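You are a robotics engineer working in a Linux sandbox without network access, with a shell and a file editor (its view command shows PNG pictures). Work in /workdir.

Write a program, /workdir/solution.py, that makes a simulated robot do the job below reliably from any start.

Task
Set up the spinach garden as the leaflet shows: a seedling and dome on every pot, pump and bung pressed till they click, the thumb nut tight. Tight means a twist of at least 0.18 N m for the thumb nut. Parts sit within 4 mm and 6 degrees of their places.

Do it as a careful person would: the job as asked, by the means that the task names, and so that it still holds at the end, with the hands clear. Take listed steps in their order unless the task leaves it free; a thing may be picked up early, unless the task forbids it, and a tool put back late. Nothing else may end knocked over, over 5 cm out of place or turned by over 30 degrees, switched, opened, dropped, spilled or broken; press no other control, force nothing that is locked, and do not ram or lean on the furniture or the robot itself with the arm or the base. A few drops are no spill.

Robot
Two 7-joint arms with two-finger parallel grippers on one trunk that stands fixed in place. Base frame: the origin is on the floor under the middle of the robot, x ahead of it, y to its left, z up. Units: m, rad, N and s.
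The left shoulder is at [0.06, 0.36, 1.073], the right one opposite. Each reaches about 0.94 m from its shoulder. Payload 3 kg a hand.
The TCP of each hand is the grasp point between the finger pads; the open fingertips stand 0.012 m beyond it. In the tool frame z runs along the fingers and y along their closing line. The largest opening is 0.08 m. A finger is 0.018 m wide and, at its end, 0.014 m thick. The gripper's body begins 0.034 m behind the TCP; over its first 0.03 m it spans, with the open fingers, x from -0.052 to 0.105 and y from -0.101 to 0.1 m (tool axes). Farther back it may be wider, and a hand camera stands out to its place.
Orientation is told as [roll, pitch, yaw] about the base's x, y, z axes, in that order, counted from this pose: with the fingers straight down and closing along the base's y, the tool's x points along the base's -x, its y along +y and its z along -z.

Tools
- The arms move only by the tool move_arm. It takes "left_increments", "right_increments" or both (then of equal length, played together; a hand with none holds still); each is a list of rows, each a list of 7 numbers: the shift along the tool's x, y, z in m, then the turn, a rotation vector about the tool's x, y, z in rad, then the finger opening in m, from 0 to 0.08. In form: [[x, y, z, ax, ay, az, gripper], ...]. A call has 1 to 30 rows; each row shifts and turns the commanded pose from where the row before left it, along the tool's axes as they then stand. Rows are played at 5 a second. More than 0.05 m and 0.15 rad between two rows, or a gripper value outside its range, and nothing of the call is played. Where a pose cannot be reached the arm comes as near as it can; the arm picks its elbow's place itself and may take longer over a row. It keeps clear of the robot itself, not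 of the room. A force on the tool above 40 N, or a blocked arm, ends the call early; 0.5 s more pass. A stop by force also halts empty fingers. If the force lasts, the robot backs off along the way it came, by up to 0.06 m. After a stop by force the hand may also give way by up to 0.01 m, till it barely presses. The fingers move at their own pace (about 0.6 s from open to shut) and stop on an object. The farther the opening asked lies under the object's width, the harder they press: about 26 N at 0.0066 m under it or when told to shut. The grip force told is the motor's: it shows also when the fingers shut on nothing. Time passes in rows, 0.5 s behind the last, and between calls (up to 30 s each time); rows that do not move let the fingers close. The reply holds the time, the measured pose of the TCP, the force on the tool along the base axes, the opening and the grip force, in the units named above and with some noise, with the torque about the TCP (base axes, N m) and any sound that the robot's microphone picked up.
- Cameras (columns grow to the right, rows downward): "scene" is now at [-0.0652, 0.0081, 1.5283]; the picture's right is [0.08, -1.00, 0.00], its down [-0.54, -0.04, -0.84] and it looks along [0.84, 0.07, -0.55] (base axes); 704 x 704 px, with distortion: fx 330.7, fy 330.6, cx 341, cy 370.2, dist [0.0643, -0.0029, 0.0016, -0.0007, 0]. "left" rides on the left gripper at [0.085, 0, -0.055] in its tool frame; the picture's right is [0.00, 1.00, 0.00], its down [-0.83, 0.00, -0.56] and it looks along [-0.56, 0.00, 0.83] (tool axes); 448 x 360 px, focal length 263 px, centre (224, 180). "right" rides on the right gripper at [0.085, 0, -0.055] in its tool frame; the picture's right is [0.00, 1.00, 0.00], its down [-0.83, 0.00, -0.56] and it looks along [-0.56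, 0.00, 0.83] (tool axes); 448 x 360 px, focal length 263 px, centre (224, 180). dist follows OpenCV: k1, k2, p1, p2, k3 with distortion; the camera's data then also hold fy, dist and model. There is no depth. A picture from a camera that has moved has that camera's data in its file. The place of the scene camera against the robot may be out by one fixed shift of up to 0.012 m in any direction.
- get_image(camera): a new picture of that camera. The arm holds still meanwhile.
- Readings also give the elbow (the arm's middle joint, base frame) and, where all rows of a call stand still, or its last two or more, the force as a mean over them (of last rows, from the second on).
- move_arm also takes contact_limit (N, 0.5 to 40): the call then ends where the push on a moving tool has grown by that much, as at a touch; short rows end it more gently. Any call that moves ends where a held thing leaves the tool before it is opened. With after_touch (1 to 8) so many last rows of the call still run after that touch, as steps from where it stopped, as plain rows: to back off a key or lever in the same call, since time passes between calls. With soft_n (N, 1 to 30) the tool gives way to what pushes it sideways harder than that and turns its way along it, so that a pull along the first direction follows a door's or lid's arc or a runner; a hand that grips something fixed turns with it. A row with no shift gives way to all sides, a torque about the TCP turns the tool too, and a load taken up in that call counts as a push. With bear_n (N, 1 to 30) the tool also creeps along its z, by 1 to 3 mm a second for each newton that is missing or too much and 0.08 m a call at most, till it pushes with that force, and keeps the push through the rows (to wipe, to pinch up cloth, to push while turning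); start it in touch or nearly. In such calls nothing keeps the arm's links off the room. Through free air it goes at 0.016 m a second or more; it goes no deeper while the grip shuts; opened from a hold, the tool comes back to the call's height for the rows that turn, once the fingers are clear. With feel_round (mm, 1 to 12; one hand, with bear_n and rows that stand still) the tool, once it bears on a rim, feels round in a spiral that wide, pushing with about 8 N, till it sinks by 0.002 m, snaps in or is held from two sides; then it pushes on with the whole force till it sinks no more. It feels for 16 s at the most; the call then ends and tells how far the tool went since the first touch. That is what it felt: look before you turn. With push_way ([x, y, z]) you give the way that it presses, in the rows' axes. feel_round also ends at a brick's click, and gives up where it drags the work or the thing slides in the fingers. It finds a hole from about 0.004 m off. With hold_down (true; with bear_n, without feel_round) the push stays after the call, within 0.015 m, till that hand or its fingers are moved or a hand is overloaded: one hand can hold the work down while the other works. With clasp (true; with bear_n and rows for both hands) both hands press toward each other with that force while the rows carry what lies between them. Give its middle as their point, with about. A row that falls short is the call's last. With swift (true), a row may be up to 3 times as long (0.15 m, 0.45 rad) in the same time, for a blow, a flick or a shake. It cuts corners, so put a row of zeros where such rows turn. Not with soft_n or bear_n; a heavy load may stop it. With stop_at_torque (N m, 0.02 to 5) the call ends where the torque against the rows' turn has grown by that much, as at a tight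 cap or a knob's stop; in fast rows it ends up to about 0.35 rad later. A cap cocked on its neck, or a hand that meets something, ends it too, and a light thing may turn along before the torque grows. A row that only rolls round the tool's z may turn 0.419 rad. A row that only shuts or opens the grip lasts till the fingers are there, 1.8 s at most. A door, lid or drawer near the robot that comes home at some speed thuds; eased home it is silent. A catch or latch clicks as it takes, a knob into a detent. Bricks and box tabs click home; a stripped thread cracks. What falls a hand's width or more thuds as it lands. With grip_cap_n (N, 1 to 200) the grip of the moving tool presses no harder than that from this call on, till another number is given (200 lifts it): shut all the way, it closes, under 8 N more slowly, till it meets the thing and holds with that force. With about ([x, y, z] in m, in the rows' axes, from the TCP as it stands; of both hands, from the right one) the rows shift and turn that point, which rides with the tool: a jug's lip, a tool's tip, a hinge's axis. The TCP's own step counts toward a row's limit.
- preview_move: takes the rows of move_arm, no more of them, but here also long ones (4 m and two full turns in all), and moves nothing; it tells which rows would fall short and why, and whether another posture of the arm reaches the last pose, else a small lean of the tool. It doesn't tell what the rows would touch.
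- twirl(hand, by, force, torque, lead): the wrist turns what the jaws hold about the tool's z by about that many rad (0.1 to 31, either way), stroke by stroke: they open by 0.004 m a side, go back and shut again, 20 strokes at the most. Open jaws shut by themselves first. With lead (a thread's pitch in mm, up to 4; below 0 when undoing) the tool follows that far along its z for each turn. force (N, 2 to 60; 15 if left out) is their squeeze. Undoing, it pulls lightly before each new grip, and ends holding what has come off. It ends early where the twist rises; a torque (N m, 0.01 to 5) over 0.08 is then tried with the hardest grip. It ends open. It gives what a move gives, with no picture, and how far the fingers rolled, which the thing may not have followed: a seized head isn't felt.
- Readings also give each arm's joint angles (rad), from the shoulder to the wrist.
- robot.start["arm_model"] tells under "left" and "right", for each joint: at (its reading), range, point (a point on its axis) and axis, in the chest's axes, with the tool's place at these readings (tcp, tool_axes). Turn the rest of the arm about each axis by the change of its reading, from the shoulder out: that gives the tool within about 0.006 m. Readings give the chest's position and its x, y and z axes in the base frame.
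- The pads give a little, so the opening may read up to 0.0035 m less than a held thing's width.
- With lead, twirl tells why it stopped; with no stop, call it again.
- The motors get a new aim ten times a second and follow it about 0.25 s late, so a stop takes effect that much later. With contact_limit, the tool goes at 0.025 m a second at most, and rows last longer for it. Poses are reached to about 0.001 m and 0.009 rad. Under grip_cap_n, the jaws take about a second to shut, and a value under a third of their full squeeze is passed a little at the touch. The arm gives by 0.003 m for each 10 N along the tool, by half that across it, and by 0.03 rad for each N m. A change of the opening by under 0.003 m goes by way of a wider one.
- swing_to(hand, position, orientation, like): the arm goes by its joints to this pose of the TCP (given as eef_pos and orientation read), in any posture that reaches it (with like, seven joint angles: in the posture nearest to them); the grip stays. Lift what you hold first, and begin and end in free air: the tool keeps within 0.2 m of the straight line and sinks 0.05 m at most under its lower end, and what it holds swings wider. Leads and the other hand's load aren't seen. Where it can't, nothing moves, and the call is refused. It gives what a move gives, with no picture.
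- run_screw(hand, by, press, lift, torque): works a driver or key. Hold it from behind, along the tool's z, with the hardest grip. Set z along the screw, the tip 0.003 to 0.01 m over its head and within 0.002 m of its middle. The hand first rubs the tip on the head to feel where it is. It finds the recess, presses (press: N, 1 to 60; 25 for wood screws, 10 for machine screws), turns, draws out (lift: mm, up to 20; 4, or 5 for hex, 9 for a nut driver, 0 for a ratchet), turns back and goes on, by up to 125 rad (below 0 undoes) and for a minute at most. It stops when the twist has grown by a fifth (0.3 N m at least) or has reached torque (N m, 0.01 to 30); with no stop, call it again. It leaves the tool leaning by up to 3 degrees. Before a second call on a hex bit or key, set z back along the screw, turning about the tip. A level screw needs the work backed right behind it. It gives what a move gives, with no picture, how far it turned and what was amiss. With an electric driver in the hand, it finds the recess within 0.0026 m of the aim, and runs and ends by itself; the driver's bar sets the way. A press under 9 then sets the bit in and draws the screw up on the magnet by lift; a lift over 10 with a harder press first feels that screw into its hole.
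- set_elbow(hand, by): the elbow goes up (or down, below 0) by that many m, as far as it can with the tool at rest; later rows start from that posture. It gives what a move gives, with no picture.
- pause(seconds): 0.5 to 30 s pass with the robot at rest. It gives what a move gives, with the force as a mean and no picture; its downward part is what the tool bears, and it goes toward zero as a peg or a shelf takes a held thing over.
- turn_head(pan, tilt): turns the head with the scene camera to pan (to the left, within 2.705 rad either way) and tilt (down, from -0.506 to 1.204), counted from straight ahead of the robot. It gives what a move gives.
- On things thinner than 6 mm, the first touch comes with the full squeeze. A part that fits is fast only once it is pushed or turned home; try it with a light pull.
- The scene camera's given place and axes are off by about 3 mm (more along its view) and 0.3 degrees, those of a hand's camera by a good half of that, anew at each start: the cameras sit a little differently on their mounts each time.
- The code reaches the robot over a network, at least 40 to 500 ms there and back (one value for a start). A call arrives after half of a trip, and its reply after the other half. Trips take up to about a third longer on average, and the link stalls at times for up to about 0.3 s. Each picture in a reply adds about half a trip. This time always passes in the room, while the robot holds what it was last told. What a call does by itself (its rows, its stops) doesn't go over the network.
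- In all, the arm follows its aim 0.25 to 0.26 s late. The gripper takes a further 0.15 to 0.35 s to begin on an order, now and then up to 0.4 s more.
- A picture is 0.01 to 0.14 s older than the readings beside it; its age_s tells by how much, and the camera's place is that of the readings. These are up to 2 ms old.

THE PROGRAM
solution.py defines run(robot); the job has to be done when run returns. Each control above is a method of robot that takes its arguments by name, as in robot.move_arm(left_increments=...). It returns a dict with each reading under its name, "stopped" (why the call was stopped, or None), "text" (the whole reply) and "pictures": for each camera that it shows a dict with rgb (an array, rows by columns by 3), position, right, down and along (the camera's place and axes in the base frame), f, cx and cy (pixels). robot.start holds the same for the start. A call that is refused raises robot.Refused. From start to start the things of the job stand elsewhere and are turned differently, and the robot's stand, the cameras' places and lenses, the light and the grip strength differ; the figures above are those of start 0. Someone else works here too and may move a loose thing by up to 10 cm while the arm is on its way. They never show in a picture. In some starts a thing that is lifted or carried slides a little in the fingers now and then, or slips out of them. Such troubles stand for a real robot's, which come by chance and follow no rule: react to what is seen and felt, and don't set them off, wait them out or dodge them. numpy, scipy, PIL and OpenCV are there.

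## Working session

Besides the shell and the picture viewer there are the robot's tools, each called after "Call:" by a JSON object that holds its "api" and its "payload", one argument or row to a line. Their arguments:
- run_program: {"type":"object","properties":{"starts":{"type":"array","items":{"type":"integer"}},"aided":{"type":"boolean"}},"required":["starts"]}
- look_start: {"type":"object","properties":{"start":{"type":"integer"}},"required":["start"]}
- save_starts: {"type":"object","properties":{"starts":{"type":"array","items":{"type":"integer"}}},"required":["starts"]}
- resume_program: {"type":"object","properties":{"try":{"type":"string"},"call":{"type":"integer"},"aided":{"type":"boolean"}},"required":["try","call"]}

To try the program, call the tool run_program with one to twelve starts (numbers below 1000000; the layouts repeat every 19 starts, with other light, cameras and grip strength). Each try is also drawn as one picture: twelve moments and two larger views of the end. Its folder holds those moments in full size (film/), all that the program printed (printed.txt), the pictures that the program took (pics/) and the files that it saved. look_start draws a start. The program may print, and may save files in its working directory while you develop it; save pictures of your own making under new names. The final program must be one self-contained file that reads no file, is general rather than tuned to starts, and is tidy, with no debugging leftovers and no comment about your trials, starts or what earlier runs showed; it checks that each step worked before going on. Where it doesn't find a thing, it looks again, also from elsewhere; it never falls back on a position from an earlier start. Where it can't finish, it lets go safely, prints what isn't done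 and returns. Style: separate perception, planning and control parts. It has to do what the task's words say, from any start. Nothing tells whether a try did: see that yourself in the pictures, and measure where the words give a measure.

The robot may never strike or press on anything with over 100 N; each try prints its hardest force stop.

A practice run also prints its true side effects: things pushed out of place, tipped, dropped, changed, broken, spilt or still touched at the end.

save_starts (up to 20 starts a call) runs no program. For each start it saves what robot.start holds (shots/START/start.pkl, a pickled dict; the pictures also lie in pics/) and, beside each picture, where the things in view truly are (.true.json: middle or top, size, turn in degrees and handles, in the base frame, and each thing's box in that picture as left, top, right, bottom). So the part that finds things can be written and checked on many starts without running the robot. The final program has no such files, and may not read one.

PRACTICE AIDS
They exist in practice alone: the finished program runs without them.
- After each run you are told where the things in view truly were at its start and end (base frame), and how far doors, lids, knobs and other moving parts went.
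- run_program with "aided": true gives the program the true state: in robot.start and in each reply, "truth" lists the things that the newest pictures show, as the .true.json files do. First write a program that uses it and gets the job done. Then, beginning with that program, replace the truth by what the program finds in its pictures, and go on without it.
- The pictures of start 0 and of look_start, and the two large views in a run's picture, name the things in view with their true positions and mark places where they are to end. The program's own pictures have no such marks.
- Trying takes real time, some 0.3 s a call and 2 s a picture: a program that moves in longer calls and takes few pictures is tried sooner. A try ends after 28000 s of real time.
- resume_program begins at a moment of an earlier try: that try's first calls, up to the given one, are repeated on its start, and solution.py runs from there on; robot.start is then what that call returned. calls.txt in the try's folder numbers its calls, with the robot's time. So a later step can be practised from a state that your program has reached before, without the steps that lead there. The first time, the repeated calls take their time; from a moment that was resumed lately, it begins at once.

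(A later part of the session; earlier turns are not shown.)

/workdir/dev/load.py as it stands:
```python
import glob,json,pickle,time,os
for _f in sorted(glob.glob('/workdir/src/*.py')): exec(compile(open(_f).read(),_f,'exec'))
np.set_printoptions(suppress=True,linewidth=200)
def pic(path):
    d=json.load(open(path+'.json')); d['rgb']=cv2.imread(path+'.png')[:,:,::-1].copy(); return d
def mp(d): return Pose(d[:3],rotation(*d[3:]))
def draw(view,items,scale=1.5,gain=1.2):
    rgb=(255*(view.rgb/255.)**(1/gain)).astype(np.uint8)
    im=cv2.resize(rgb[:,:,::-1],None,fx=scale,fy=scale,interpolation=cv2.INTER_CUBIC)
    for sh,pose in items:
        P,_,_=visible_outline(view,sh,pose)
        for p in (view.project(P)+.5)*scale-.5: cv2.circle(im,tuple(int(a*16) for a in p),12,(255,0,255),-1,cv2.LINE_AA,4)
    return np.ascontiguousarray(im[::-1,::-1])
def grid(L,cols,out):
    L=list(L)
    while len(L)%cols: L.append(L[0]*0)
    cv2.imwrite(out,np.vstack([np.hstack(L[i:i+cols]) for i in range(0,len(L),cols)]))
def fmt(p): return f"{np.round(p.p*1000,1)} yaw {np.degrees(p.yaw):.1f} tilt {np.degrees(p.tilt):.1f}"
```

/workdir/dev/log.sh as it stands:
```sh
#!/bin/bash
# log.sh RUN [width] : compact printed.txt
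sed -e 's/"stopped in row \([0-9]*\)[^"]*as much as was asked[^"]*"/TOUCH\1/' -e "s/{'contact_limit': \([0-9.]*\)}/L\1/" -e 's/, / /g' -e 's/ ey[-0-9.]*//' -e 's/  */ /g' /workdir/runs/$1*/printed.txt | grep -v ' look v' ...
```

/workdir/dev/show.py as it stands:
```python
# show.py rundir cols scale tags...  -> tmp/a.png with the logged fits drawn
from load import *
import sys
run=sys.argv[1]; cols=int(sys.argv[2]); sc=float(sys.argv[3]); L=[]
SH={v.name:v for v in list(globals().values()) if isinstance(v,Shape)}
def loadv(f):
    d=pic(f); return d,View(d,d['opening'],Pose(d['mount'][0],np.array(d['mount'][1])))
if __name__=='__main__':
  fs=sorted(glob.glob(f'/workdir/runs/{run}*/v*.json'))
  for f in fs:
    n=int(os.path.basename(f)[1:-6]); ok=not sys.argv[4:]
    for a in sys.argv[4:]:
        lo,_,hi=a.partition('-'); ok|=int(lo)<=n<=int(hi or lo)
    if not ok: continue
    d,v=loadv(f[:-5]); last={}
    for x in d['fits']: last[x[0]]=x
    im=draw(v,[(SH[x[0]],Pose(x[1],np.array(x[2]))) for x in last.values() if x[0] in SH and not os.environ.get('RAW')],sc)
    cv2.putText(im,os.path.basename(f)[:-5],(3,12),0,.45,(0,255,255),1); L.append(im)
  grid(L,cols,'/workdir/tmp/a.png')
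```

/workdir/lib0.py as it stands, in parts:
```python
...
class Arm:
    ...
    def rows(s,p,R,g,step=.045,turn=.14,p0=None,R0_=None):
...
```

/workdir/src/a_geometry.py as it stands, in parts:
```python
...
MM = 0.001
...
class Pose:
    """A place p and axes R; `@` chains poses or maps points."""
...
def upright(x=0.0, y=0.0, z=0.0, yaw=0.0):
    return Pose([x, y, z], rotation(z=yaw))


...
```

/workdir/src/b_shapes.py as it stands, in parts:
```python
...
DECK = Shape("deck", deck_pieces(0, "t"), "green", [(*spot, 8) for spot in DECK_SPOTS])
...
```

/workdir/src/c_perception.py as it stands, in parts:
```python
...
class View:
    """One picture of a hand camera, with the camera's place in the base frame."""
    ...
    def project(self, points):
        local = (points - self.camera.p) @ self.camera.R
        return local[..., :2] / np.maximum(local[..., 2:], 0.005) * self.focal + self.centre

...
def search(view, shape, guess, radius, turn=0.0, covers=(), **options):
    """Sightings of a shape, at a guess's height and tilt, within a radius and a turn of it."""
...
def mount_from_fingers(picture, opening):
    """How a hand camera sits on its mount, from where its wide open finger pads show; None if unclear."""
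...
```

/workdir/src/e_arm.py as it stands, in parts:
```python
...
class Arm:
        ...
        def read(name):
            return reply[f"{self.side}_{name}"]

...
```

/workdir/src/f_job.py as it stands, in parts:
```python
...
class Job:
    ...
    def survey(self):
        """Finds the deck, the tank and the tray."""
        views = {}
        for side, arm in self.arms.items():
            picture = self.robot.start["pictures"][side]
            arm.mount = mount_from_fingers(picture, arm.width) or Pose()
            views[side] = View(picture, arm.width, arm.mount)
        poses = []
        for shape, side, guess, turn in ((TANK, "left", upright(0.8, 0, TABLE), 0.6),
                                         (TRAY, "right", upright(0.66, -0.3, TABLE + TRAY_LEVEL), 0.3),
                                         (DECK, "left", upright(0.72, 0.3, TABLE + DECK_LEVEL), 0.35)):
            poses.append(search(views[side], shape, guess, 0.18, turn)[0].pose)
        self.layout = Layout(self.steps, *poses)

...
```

View /workdir/tmp/a.png

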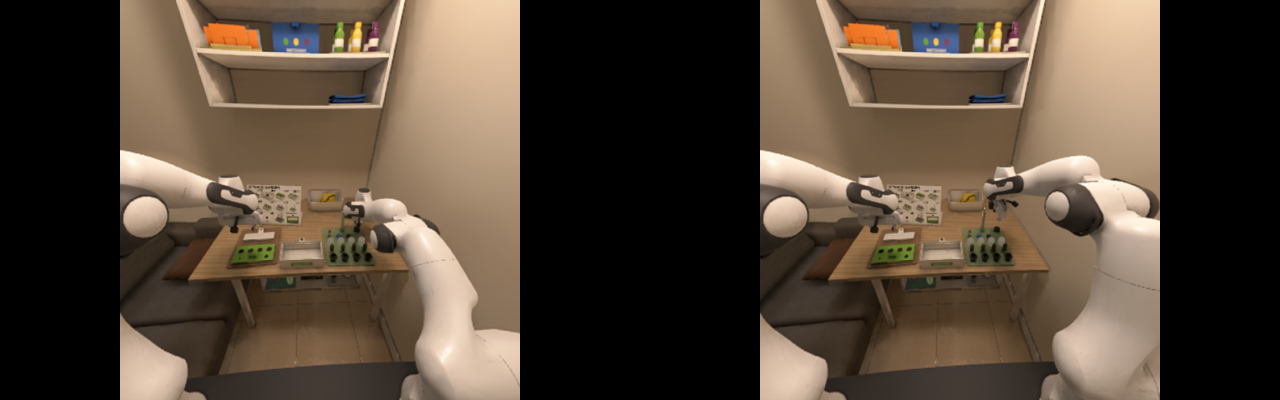

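```bash
cd /workdir; for d in runs/02[0-5]*; do echo "$(basename $d): $(grep -E 'search r(120|200)|^TROUBLE|left the tool' $d/printed.txt | sed -e 's/^ *//' | cut -c1-110 | head -6 | tr '\n' '|')"; done | cut -c1-520; bash dev/log.sh 025_start10 150 | sed -n 12,26p; python3 - <<'E'
import json,glob
for s in (0,8,10):
    for f in glob.glob(f'/workdir/shots/{s}/pics/*scene.true.json')+glob.glob(f'/workdir/shots/{s}/*scene.true.json'):
        t=json.load(open(f)); t=t.get('things',t) if isinstance(t,dict) else t
        print(s,[(x['name'],x.get('centre')) for x in t])
E
```

```text
020_start1: 
020_start2: 
021_start2: 
022_start2: 
023_start1: 
024_start2: #15 t35.1 r 5  p[818.1, -390.7, 832.5] o[0.0, -0.004, 0.019] F[0.0, -0.6, 0.0] M[-0.02, 0.01, 0.0] w0.0/22.3 e|
024_start3: #31 t72.3 l 5  p[658.9, 347.6, 818.0] o[-0.002, -0.002, -1.48] F[-0.09, 0.34, 0.56] M[0.0, 0.02, -0.01] w0.0/2|
024_start4: 
024_start5: 
024_start6: #31 t65.9 l 14  p[627.9, 163.5, 860.3] o[-0.005, -0.002, -1.667] F[-1.1, -2.7, 0.3] M[0.2, -0.1, 0.0] w0.2/26.|
024_start7: search r120 0.9s tank: [645.9   0.  740. ] y0.4 t0.0 d[ 0.6 17.7  0. ] m0.86 v1.00|
025_start10: search r200 1.0s pump: [ 629.5 -298.   748. ] y-46.1 t0.0 d[-103.7  -80.9    0. ] m0.53 v0.62|search r200 1.1s pump: [ 545.3 -125.1  740. ] y-0.3 t0.0 d[-187.8   92.    -0. ] m0.44 v0.75|search r200 1.1s pump: [ 875.3 -412.8  748. ] y-1.4 t0.0 d[ 142.1 -195.7   -0. ] m0.99 v0.62|TROUBLE pump the fingers met something beside it|TROUBLE pump the fingers met something beside it|TROUBLE pump the fingers met something beside it|
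025_start2: #33 t74.0 l 13  p[617.5, 126.3, 857.7] o[0.005, 0.002, -1.559] F[0.3, -0.5, 1.2] M[0.11, -0.03, -0.01] w0.0/22|TROUBLE deck it slipped out of the fingers|search r200 1.8s deck: [648.4 284.1 756. ] y1.7 t0.0 d[ -8.1 132.    0. ] m1.00 v1.00|
025_start3: 
025_start6: 
025_start8: search r200 1.1s pump: [ 654.4 -214.1  748. ] y47.1 t0.0 d[-70.2 -43.3   0. ] m0.40 v0.83|search r200 1.1s pump: [ 525.5 -315.6  740. ] y-2.7 t0.0 d[-199.1 -144.8   -0. ] m0.50 v1.00|search r200 1.1s pump: [ 874. -373.  748.] y-18.3 t0.0 d[ 149.4 -202.2   -0. ] m0.97 v0.59|TROUBLE pump the fingers met something beside it|TROUBLE pump the fingers met something beside it|TROUBLE pump the fingers met something beside it|
025_start9: 
 search r7 0.2s tank: [648.3 -19.1 740. ] y-1.2 t0.0 d[3.3 6.8 0. ] m0.61 v1.00
 #8 t19.0 l 14 p[649.3 347.4 990.5] o[0.0 -0.002 0.002] F[0.21 0.68 0.13] M[-0.02 0.01 -0.01] w80.2/0.1 
== pump (after call 8)
 #9 t24.2 r 18 p[818.5 -414.7 824.4] o[0.0 0.0 -0.002] F[0.32 -0.13 -0.51] M[-0.02 0.02 0.0] w23.3/0.1 
 fit pump: [ 817.7 -415.7 748. ] y-0.9 t0.0 d[-0.4 -0.6 -0. ] m0.15 v1.00
 search pump 0.007 nothing
 #11 t28.4 r 16 p[603.0 -217.3 998.3] o[0.0 -0.004 -0.002] F[-0.42 0.52 0.0] M[0.03 0.03 -0.01] w80.1/0.0 
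 search pump 0.2 nothing
 search r200 1.0s pump: [ 629.5 -298. 748. ] y-46.1 t0.0 d[-103.7 -80.9 0. ] m0.53 v0.62
 #13 t34.9 r 16 p[734.3 -344.1 997.9] o[0.002 -0.002 1.574] F[0.07 -0.23 0.16] M[0.0 -0.01 0.02] w80.1/0.1 
 search r200 1.1s pump: [ 545.3 -125.1 740. ] y-0.3 t0.0 d[-187.8 92. -0. ] m0.44 v0.75
 search r200 1.1s pump: [ 875.3 -412.8 748. ] y-1.4 t0.0 d[ 142.1 -195.7 -0. ] m0.99 v0.62
 #15 t42.5 r 20 p[873.1 -414.9 825.3] o[0.012 -0.206 -0.021] F[-2.8 -4.08 2.34] M[0.45 -0.12 0.2] w23.2/0.1 
 fit pump: [ 874.8 -412.1 748. ] y-1.7 t0.0 d[-0.5 0.7 -0. ] m0.86 v1.00
 #17 t43.5 r 1 p[873.0 -414.4 813.5] o[0.026 -0.188 -0.016] F[-7.1 -6.0 6.9] M[0.9 -0.33 0.59] w23.2/0.1 
0 [('garden tank', [0.835, 0.024, 0.778]), ('planting deck', [0.667, 0.342, 0.77]), ('net pot', [0.609, -0.169, 0.77]), ('spinach seedling', [0.676, -0.17, 0.781]), ('seedling dome', [0.744, -0.171, 0.773]), ('net pot', [0.608, -0.236, 0.77]), ('spinach seedling', [0.675, -0.238, 0.781]), ('seedling dome', [0.743, -0.239, 0.773]), ('net pot', [0.606, -0.304, 0.77]), ('spinach seedling', [0.673, -0.306, 0.781]), ('seedling dome', [0.741, -0.307, 0.773]), ('net pot', [0.605, -0.372, 0.77]), ('spinach seedling', [0.672, -0.374, 0.781]), ('seedling dome', [0.74, -0.375, 0.773]), ('level stick', [0.812, -0.172, 0.781]), ('lamp post', [0.877, -0.275, 0.85])]
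8 [('garden tank', [0.848, 0.022, 0.778]), ('planting deck', [0.684, 0.314, 0.77]), ('net pot', [0.61, -0.159, 0.77]), ('spinach seedling', [0.677, -0.16, 0.781]), ('seedling dome', [0.745, -0.161, 0.773]), ('net pot', [0.609, -0.227, 0.77]), ('spinach seedling', [0.676, -0.228, 0.781]), ('seedling dome', [0.744, -0.229, 0.773]), ('net pot', [0.608, -0.295, 0.77]), ('spinach seedling', [0.675, -0.296, 0.781]), ('seedling dome', [0.743, -0.297, 0.773]), ('net pot', [0.607, -0.363, 0.77]), ('spinach seedling', [0.674, -0.364, 0.781]), ('seedling dome', [0.742, -0.365, 0.773]), ('level stick', [0.813, -0.162, 0.781]), ('lamp post', [0.878, -0.265, 0.85])]
10 [('garden tank', [0.837, -0.014, 0.778]), ('planting deck', [0.699, 0.348, 0.77]), ('net pot', [0.616, -0.211, 0.77]), ('spinach seedling', [0.683, -0.211, 0.781]), ('seedling dome', [0.751, -0.211, 0.773]), ('net pot', [0.615, -0.279, 0.77]), ('spinach seedling', [0.682, -0.279, 0.781]), ('seedling dome', [0.75, -0.279, 0.773]), ('net pot', [0.615, -0.347, 0.77]), ('spinach seedling', [0.682, -0.347, 0.781]), ('seedling dome', [0.75, -0.347, 0.773]), ('net pot', [0.615, -0.415, 0.77]), ('spinach seedling', [0.682, -0.415, 0.781]), ('seedling dome', [0.75, -0.415, 0.773]), ('level stick', [0.819, -0.211, 0.781]), ('lamp post', [0.885, -0.313, 0.85])]
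```

```bash
cd /workdir; for r in 025_start2 025_start9; do grep -nE 'slide|^gap|^pressed|^seen|look|TROUBLE|^==' runs/$r/printed.txt | sed -e 's/ tool-reading.*//' -e 's/^[0-9]*: *//' -e 's/#[0-9]* look //' | tr '\n' ' ' | cut -c1-1500; echo; echo; done;  grep -nE 'slide|^gap|^pressed|^seen|look|TROUBLE|^==' runs/025_start6/printed.txt | sed -e 's/ tool-reading.*//' -e 's/^[0-9]*: *//' -e 's/#[0-9]* look //' | tr '\n' ' ' | cut -c1-1100
```

```text
v002l v007l == pump (after call 8) v010r v014r v017r slide pump 0.95 40 gap pump 0.1 [-0.2  0.1] [0. 0.] v023r seen pump [ 1.2 -1.5  0. ] 0.0 0.9 == deck (after call 23) v025l v031l TROUBLE deck it slipped out of the fingers v036l v038l v040l v044l v047l slide deck 0.9 128 v048r gap deck 9.1 [0.6 2.4] [0. 0.] v052l slide deck 0.53 128 gap deck 0.2 [ 0.3 -1. ] [0. 0.] v057l seen deck [0.2 0.1 0. ] 0.0 0.87 == level stick (after call 58) v060r v064r v067r slide level stick 1.0 19 gap level stick 0.7 [-0.3  0.8] [0. 0.] v073r seen level stick [-0.2  0.4  0. ] 0.0 0.8 == bung (after call 73) v075r v079r v082r slide bung 0.78 40 gap bung 5.8 [-0.2  0.1] [0. 0.] pressed bung 0.8 v088r seen bung [ 0.1 -0.5  0. ] 0.0 0.83 == pot 1 (after call 88) v090r v094r v097r slide pot 1 0.94 86 gap pot 1 -0.3 [-0.1  0.1] [0. 0.] v102r seen pot 1 [-1. -0.  0.] 0.0 0.78 == pot 2 (after call 102) v104r v108r v111r slide pot 2 0.98 88 gap pot 2 0.4 [-0.5 -0.2] [0. 0.] v116r seen pot 2 [-1.6 -0.   0. ] 0.0 0.8 == pot 3 (after call 116) v118r v122r v125r slide pot 3 0.64 91 gap pot 3 0.4 [0.4 0.2] [0. 0.] v130r seen pot 3 [0.  0.3 0. ] 0.0 0.83 == pot 4 (after call 130) v132r v136r v139r slide pot 4 1.0 87 gap pot 4 0.0 [0.1 0.9] [0. 0.] v144r seen pot 4 [-0.   0.9  0. ] 0.0 0.81 == seedling 1 (after call 144) 


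v002l v007l == pump (after call 8) v010r v014r v017r slide pump 0.94 32 gap pump 0.0 [-0.1  0.1] [0. 0.] v023r seen pump [0.8 1.2 0. ] 0.0 0.87 == deck (after call 23) v025l v029l v032l slide deck 0.83 141 v033r gap deck 9.7 [-0.1 -1.6] [0. 0.] v037l slide deck 0.74 141 gap deck 7.5 [0.5 0.2] [0.  0.3] pressed deck 0.1 v043l seen deck [0.5 0.1 0. ] 0.0 0.91 == level stick (after call 44) v046r v051r v054r slide level stick 1.0 18 gap level stick 0.6 [1.4 0.1] [0. 0.] v059r seen level stick [1.6 0.5 0. ] 0.0 0.91 == bung (after call 59) v061r v065r v068r slide bung 0.86 42 gap bung 6.5 [ 0.6 -0.1] [0. 0.] pressed bung 0.8 v074r seen bung [1.8 0.2 0. ] 0.0 0.86 == pot 1 (after call 74) v076r v081r v084r slide pot 1 0.95 91 gap pot 1 0.5 [-0.5  0.4] [0. 0.] v089r seen pot 1 [-0.8  0.2  0. ] 0.0 0.83 == pot 2 (after call 89) v091r v095r v098r slide pot 2 0.97 90 gap pot 2 0.4 [-0.7 -0.7] [0. 0.] v103r seen pot 2 [-1.3 -0.4  0. ] 0.0 0.87 == pot 3 (after call 103) v105r v109r v112r slide pot 3 0.96 92 gap pot 3 0.3 [ 0.5 -0.1] [0. 0.] v117r seen pot 3 [ 0.4 -0.   0. ] 0.0 0.78 == pot 4 (after call 117) v119r v123r v126r slide pot 4 0.94 90 gap pot 4 0.2 [0.3 0.5] [0. 0.] v131r seen pot 4 [0.4 0.4 0. ] 0.0 0.82 == seedling 1 (after call 131) 


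v002l v007l == pump (after call 8) v010r v014r v017r slide pump 1.0 43 gap pump 2.3 [-0.8 -0.4] [0. 0.] pressed pump 0.5 v024r seen pump [-1.5 -2.1  0. ] 0.0 0.9 == deck (after call 24) v026l v031l v034l slide deck 0.81 130 v035r gap deck 0.4 [-0.1 -0.1] [0. 0.] v040l seen deck [-0.1 -0.   0. ] 0.0 0.96 == level stick (after call 41) v043r v047r v050r slide level stick 0.94 17 gap level stick 48.7 [-0.6  0.3] [0. 0.] v054r slide level stick 0.94 17 gap level stick 0.6 [ 1.3 -0.9] [ 0.3 -0.6] v060r seen level stick [ 1.8 -1.   0. ] 0.0 0.85 == bung (after call 60) v062r v066r v069r slide bung 0.87 39 gap bung 6.4 [0.6 0. ] [0. 0.] pressed bung 0.8 v075r seen bung [ 0.2 -0.1  0. ] 0.0 0.9 == pot 1 (after call 75) v077r v081r v084r slide pot 1 0.56 91 gap pot 1 0.7 [1.  0.5] [0. 0.] v089r seen pot 1 [ 0.7  0.3 -0. ] 0.0 0.83 == pot 2 (after call 89) v091r v095r v098r slide pot 2 0.9 92 gap pot 2 0.0 [-0.2  0.5] [0. 0.] v103r seen pot 2 [-0.2  0.9  0. ] 0.0 0.8 == pot 3 (after call 103) v105r v109r v112r slide pot 3 0.97 89 gap pot 3 0.5 [0.2 0.6] [0. 0.] v117r seen pot 3 [0.1 0.9 0. ] 0
```

```bash
cd /workdir; cat > dev/pair.py <<'E'
# pair.py scale run:a:b ... -> tmp/a.png : picture a, picture b, and a red/cyan overlay
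import sys,glob,cv2,numpy as np
sc=float(sys.argv[1]); rows=[]
for t in sys.argv[2:]:
    r,a,b=t.split(':'); A,B=[cv2.imread(glob.glob(f'/workdir/runs/{r}/v{int(k):03d}?.png')[0])[::-1,::-1] for k in (a,b)]
    g=lambda x:(255*(cv2.cvtColor(x,cv2.COLOR_BGR2GRAY)/255.)**.6).astype(np.uint8)
    O=np.dstack([g(B),g(B),g(A)])
    s=(slice(0,360),slice(0,448)) if a and r and 'deck' in t else (slice(30,210),slice(104,344))
    rows.append(np.hstack([cv2.resize(x[s],None,fx=sc,fy=sc,interpolation=cv2.INTER_CUBIC) for x in (A,B,O)]))
cv2.imwrite('/workdir/tmp/a.png',np.vstack(rows))
E
python3 dev/pair.py 2 025_start2:122:125 025_start6:81:84 025_start2:44:52
```

```text
(no output)
```

View /workdir/tmp/a.png

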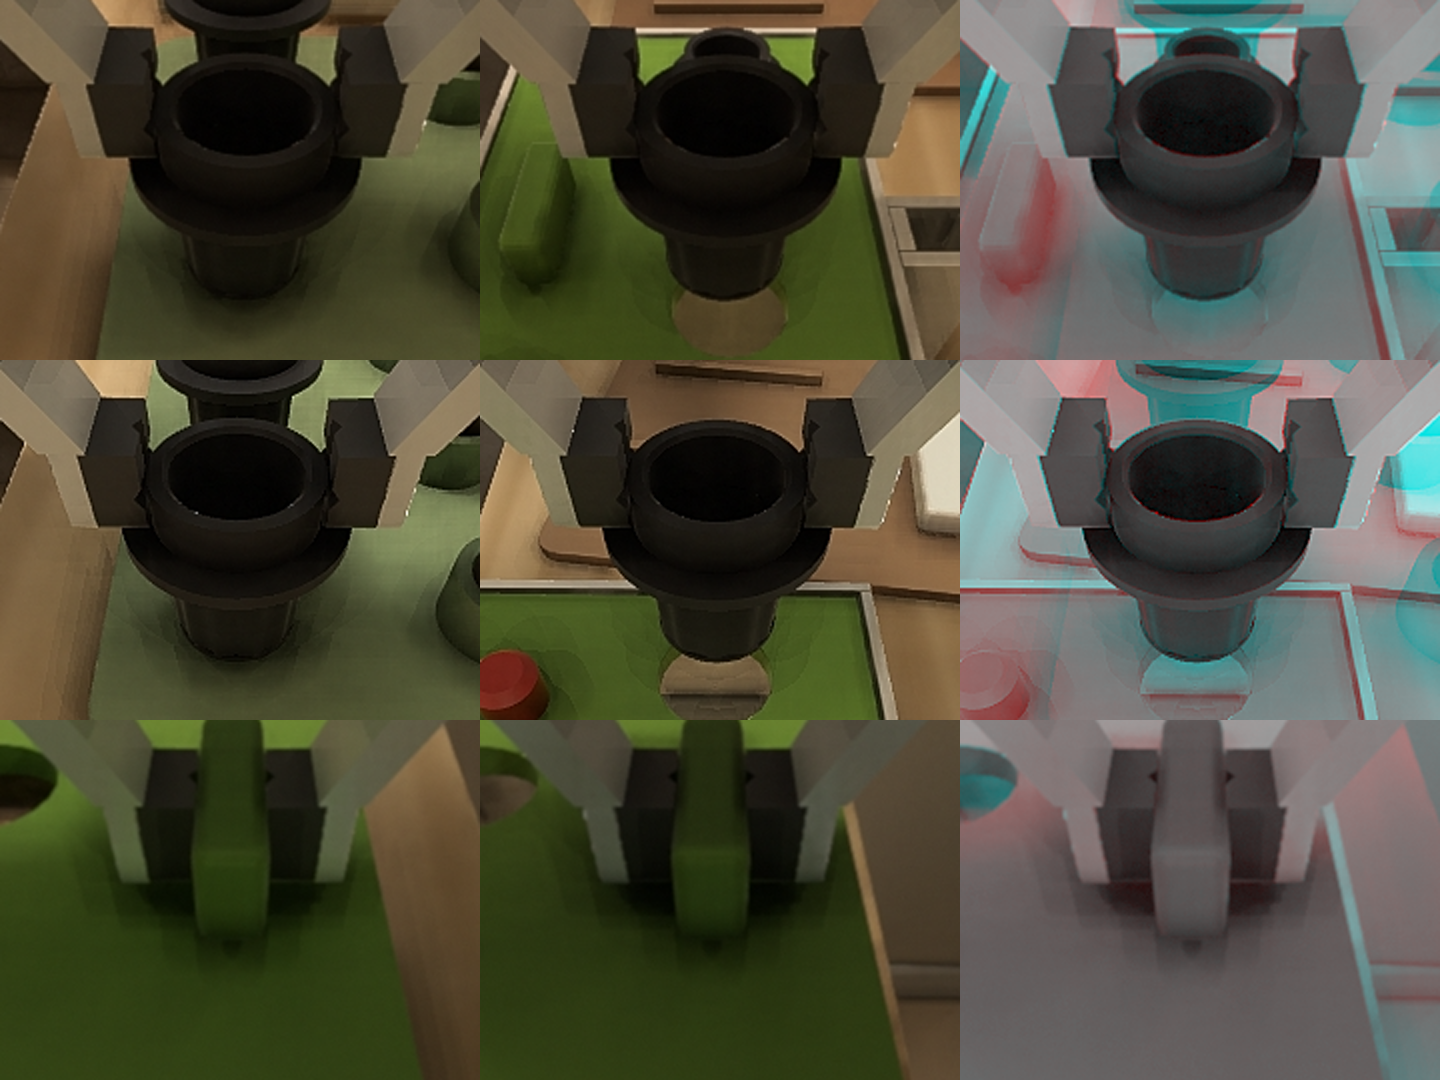

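```bash
cd /workdir
cd dev; cat > mat.py <<'E'
from load import *
def ortho(v,frame,z,x0,x1,y0,y1,sc=2):
    X,Y=np.meshgrid(np.arange(x1,x0,-1/sc),np.arange(y1,y0,-1/sc),indexing='ij')
    P=frame@np.stack([X*MM,Y*MM,0*X],-1); P[...,2]=z
    px=v.project(P).astype(np.float32)
    im=cv2.remap(np.ascontiguousarray(v.rgb[:,:,::-1]),px[...,0],px[...,1],cv2.INTER_CUBIC)
    for x in range(-100,x1,50):
        r=int((x1-x)*sc); cv2.line(im,(0,r),(12,r),(0,255,255)); cv2.putText(im,str(x),(14,r+4),0,.35,(0,255,255))
    for y in range(-150,y1,50):
        c=int((y1-y)*sc); cv2.line(im,(c,0),(c,12),(0,255,255)); cv2.putText(im,str(y),(c-10,24),0,.35,(0,255,255))
    return im
L=[]
for s in (0,5):
    st=pickle.load(open(f'/workdir/shots/{s}/start.pkl','rb')); p=st['pictures']['left']
    v=View(p,.08,mount_from_fingers(p,.08) or Pose())
    d=search(v,DECK,upright(.72,.3,.756),.18,.35)[0].pose; print(fmt(d))
    L.append(ortho(v,d,.748,-130,290,-190,190,1.3))
exec(open('show.py').read().split('import sys')[1].split("if __name__")[0].replace("run=sys.argv[1]; cols=int(sys.argv[2]); sc=float(sys.argv[3]); L=[]",""))
d,v=loadv('/workdir/runs/025_start2/v057l'); f=json.load(open('/workdir/runs/025_start2/v025l.json'))['fits'][-1]
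d,v=loadv('/workdir/runs/025_start2/v139r'); 
L.append(ortho(v,Pose(f[1],np.array(f[2])),.756,-130,290,-190,190,1.3))
grid(L,3,'/workdir/tmp/a.png')
E
python3 mat.py
```

```text
[666.2 342.3 756. ] yaw -4.6 tilt 0.0
[678.6 344.1 756. ] yaw 0.1 tilt 0.0
```

View /workdir/tmp/a.png

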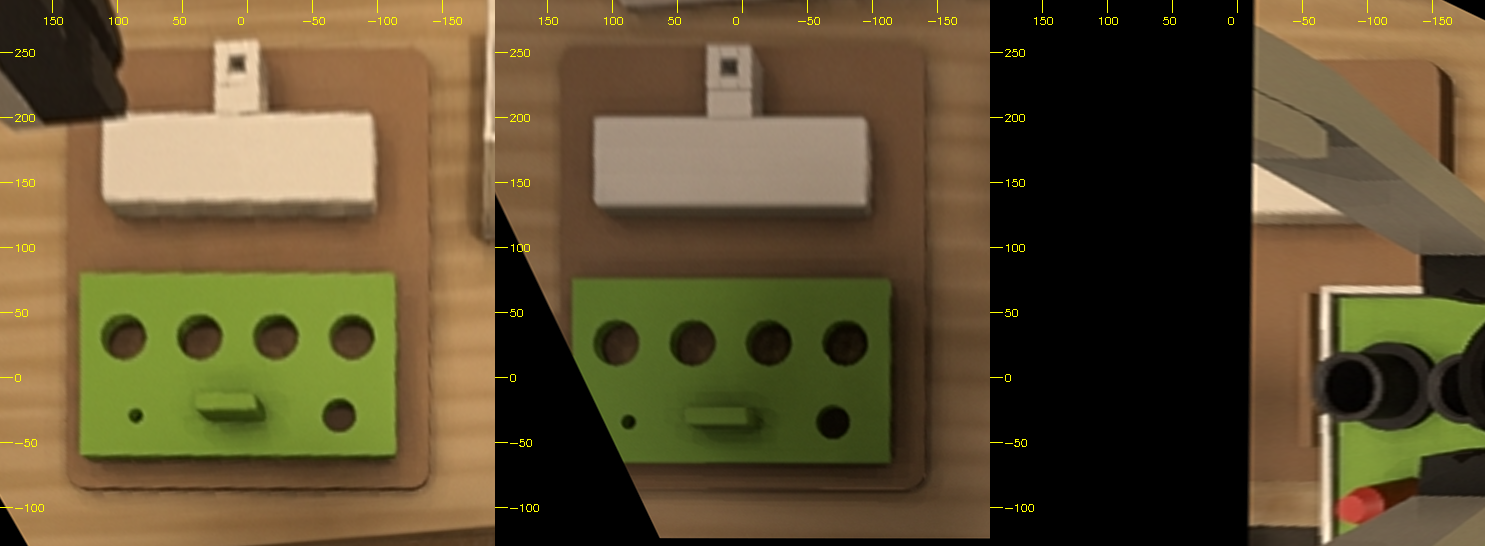

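```bash
cd /workdir; bash dev/log.sh 024_start7 140 | sed -n 4,18p; cat dev/ed.py; cp -r src src_old2; cat build.py
```

```text
 #1 t5.9 l 8 p[764.4 28.6 865.7] o[0.002 0.005 -0.335] F[-0.1 -0.7 0.3] M[-0.03 -0.01 -0.02] w80.4/0.0 
 fit tank: [804. 15.6 740. ] y-19.3 t0.0 d[1.1 0.4 0. ] m0.83 v0.73
 search r7 0.2s tank: [804. 15.6 740. ] y-19.3 t0.0 d[1.1 0.4 0. ] m0.83 v0.73
 #3 t8.1 l 1 p[765.3 29.3 835.4] o[0.002 0.001 -0.335] F[-0.3 0.5 -0.4] M[0.06 -0.01 0.01] w80.4/0.1 
 #4 t10.2 l 7 L3.0 p[766.6 28.7 808.0] o[0.002 0.001 -0.335] F[0.4 0.0 0.5] M[-0.01 0.04 0.0] w80.4/0.0 
 #5 t14.3 l 17 p[592.8 -17.0 808.8] o[-0.006 -0.007 0.007] F[6.2 1.2 0.4] M[-0.01 0.01 -0.06] w80.4/0.2 
 #6 t16.2 l 6 p[595.0 -17.9 958.2] o[-0.003 0.004 0.005] F[0.0 0.2 -0.2] M[-0.01 -0.01 0.0] w80.4/0.1 
 fit tank: [646. -18.2 740. ] y0.4 t0.0 d[ 0.7 -0.5 -0. ] m0.44 v1.00
 search r7 0.2s tank: [644.9 -7.9 740. ] y1.9 t0.0 d[-0.4 9.8 0. ] m0.39 v1.00
 search r120 0.9s tank: [645.9 0. 740. ] y0.4 t0.0 d[ 0.6 17.7 0. ] m0.86 v1.00
 #8 t20.9 l 13 p[630.4 334.9 989.8] o[-0.002 0.0 0.003] F[0.12 0.43 -0.01] M[-0.02 0.02 0.02] w80.4/0.1 
== pump (after call 8)
 #9 t26.3 r 20 p[820.1 -403.1 824.4] o[0.002 -0.002 0.019] F[0.07 0.15 -0.41] M[0.01 -0.02 -0.01] w24.2/0.1 
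 fit pump: [ 821.1 -405. 748. ] y1.2 t0.0 d[ 1.1 -1. -0. ] m0.96 v1.00
 #11 t27.6 r 1 p[821.4 -404.3 811.8] o[0.002 -0.002 0.019] F[-0.2 0.0 0.1] M[-0.02 0.0 -0.01] w24.2/0.1 
def sub(f,a,b):
    f='/workdir/src/'+f; s=open(f).read(); assert s.count(a)==1,(f,s.count(a),a); open(f,'w').write(s.replace(a,b))
def between(f,a,b,new):
    f='/workdir/src/'+f; s=open(f).read(); i=s.index(a); j=s.index(b,i) if b else len(s); open(f,'w').write(s[:i]+new+s[j:])
"""build.py [dev [runner=run0] [state=runs/..json] [stop=name]]"""
import glob,sys,json
src=''.join(open(f).read().rstrip('\n')+'\n\n\n' for f in sorted(glob.glob('/workdir/src/*.py'))).rstrip('\n')+'\n'
if 'dev' in sys.argv:
    a=dict(x.split('=') for x in sys.argv[2:])
    st=json.load(open(a['state'])) if 'state' in a else None
    src+=open('/workdir/dev/hooks.py').read()+f"STATE={st!r}\nSTOP={a.get('stop')!r}\n"+open(f"/workdir/dev/{a.get('runner','run0')}.py").read()
    if st: print('resume at call',st['calls'])
compile(src,'solution.py','exec'); open('/workdir/solution.py','w').write(src); print(len(src.split('\n')),'lines')
```

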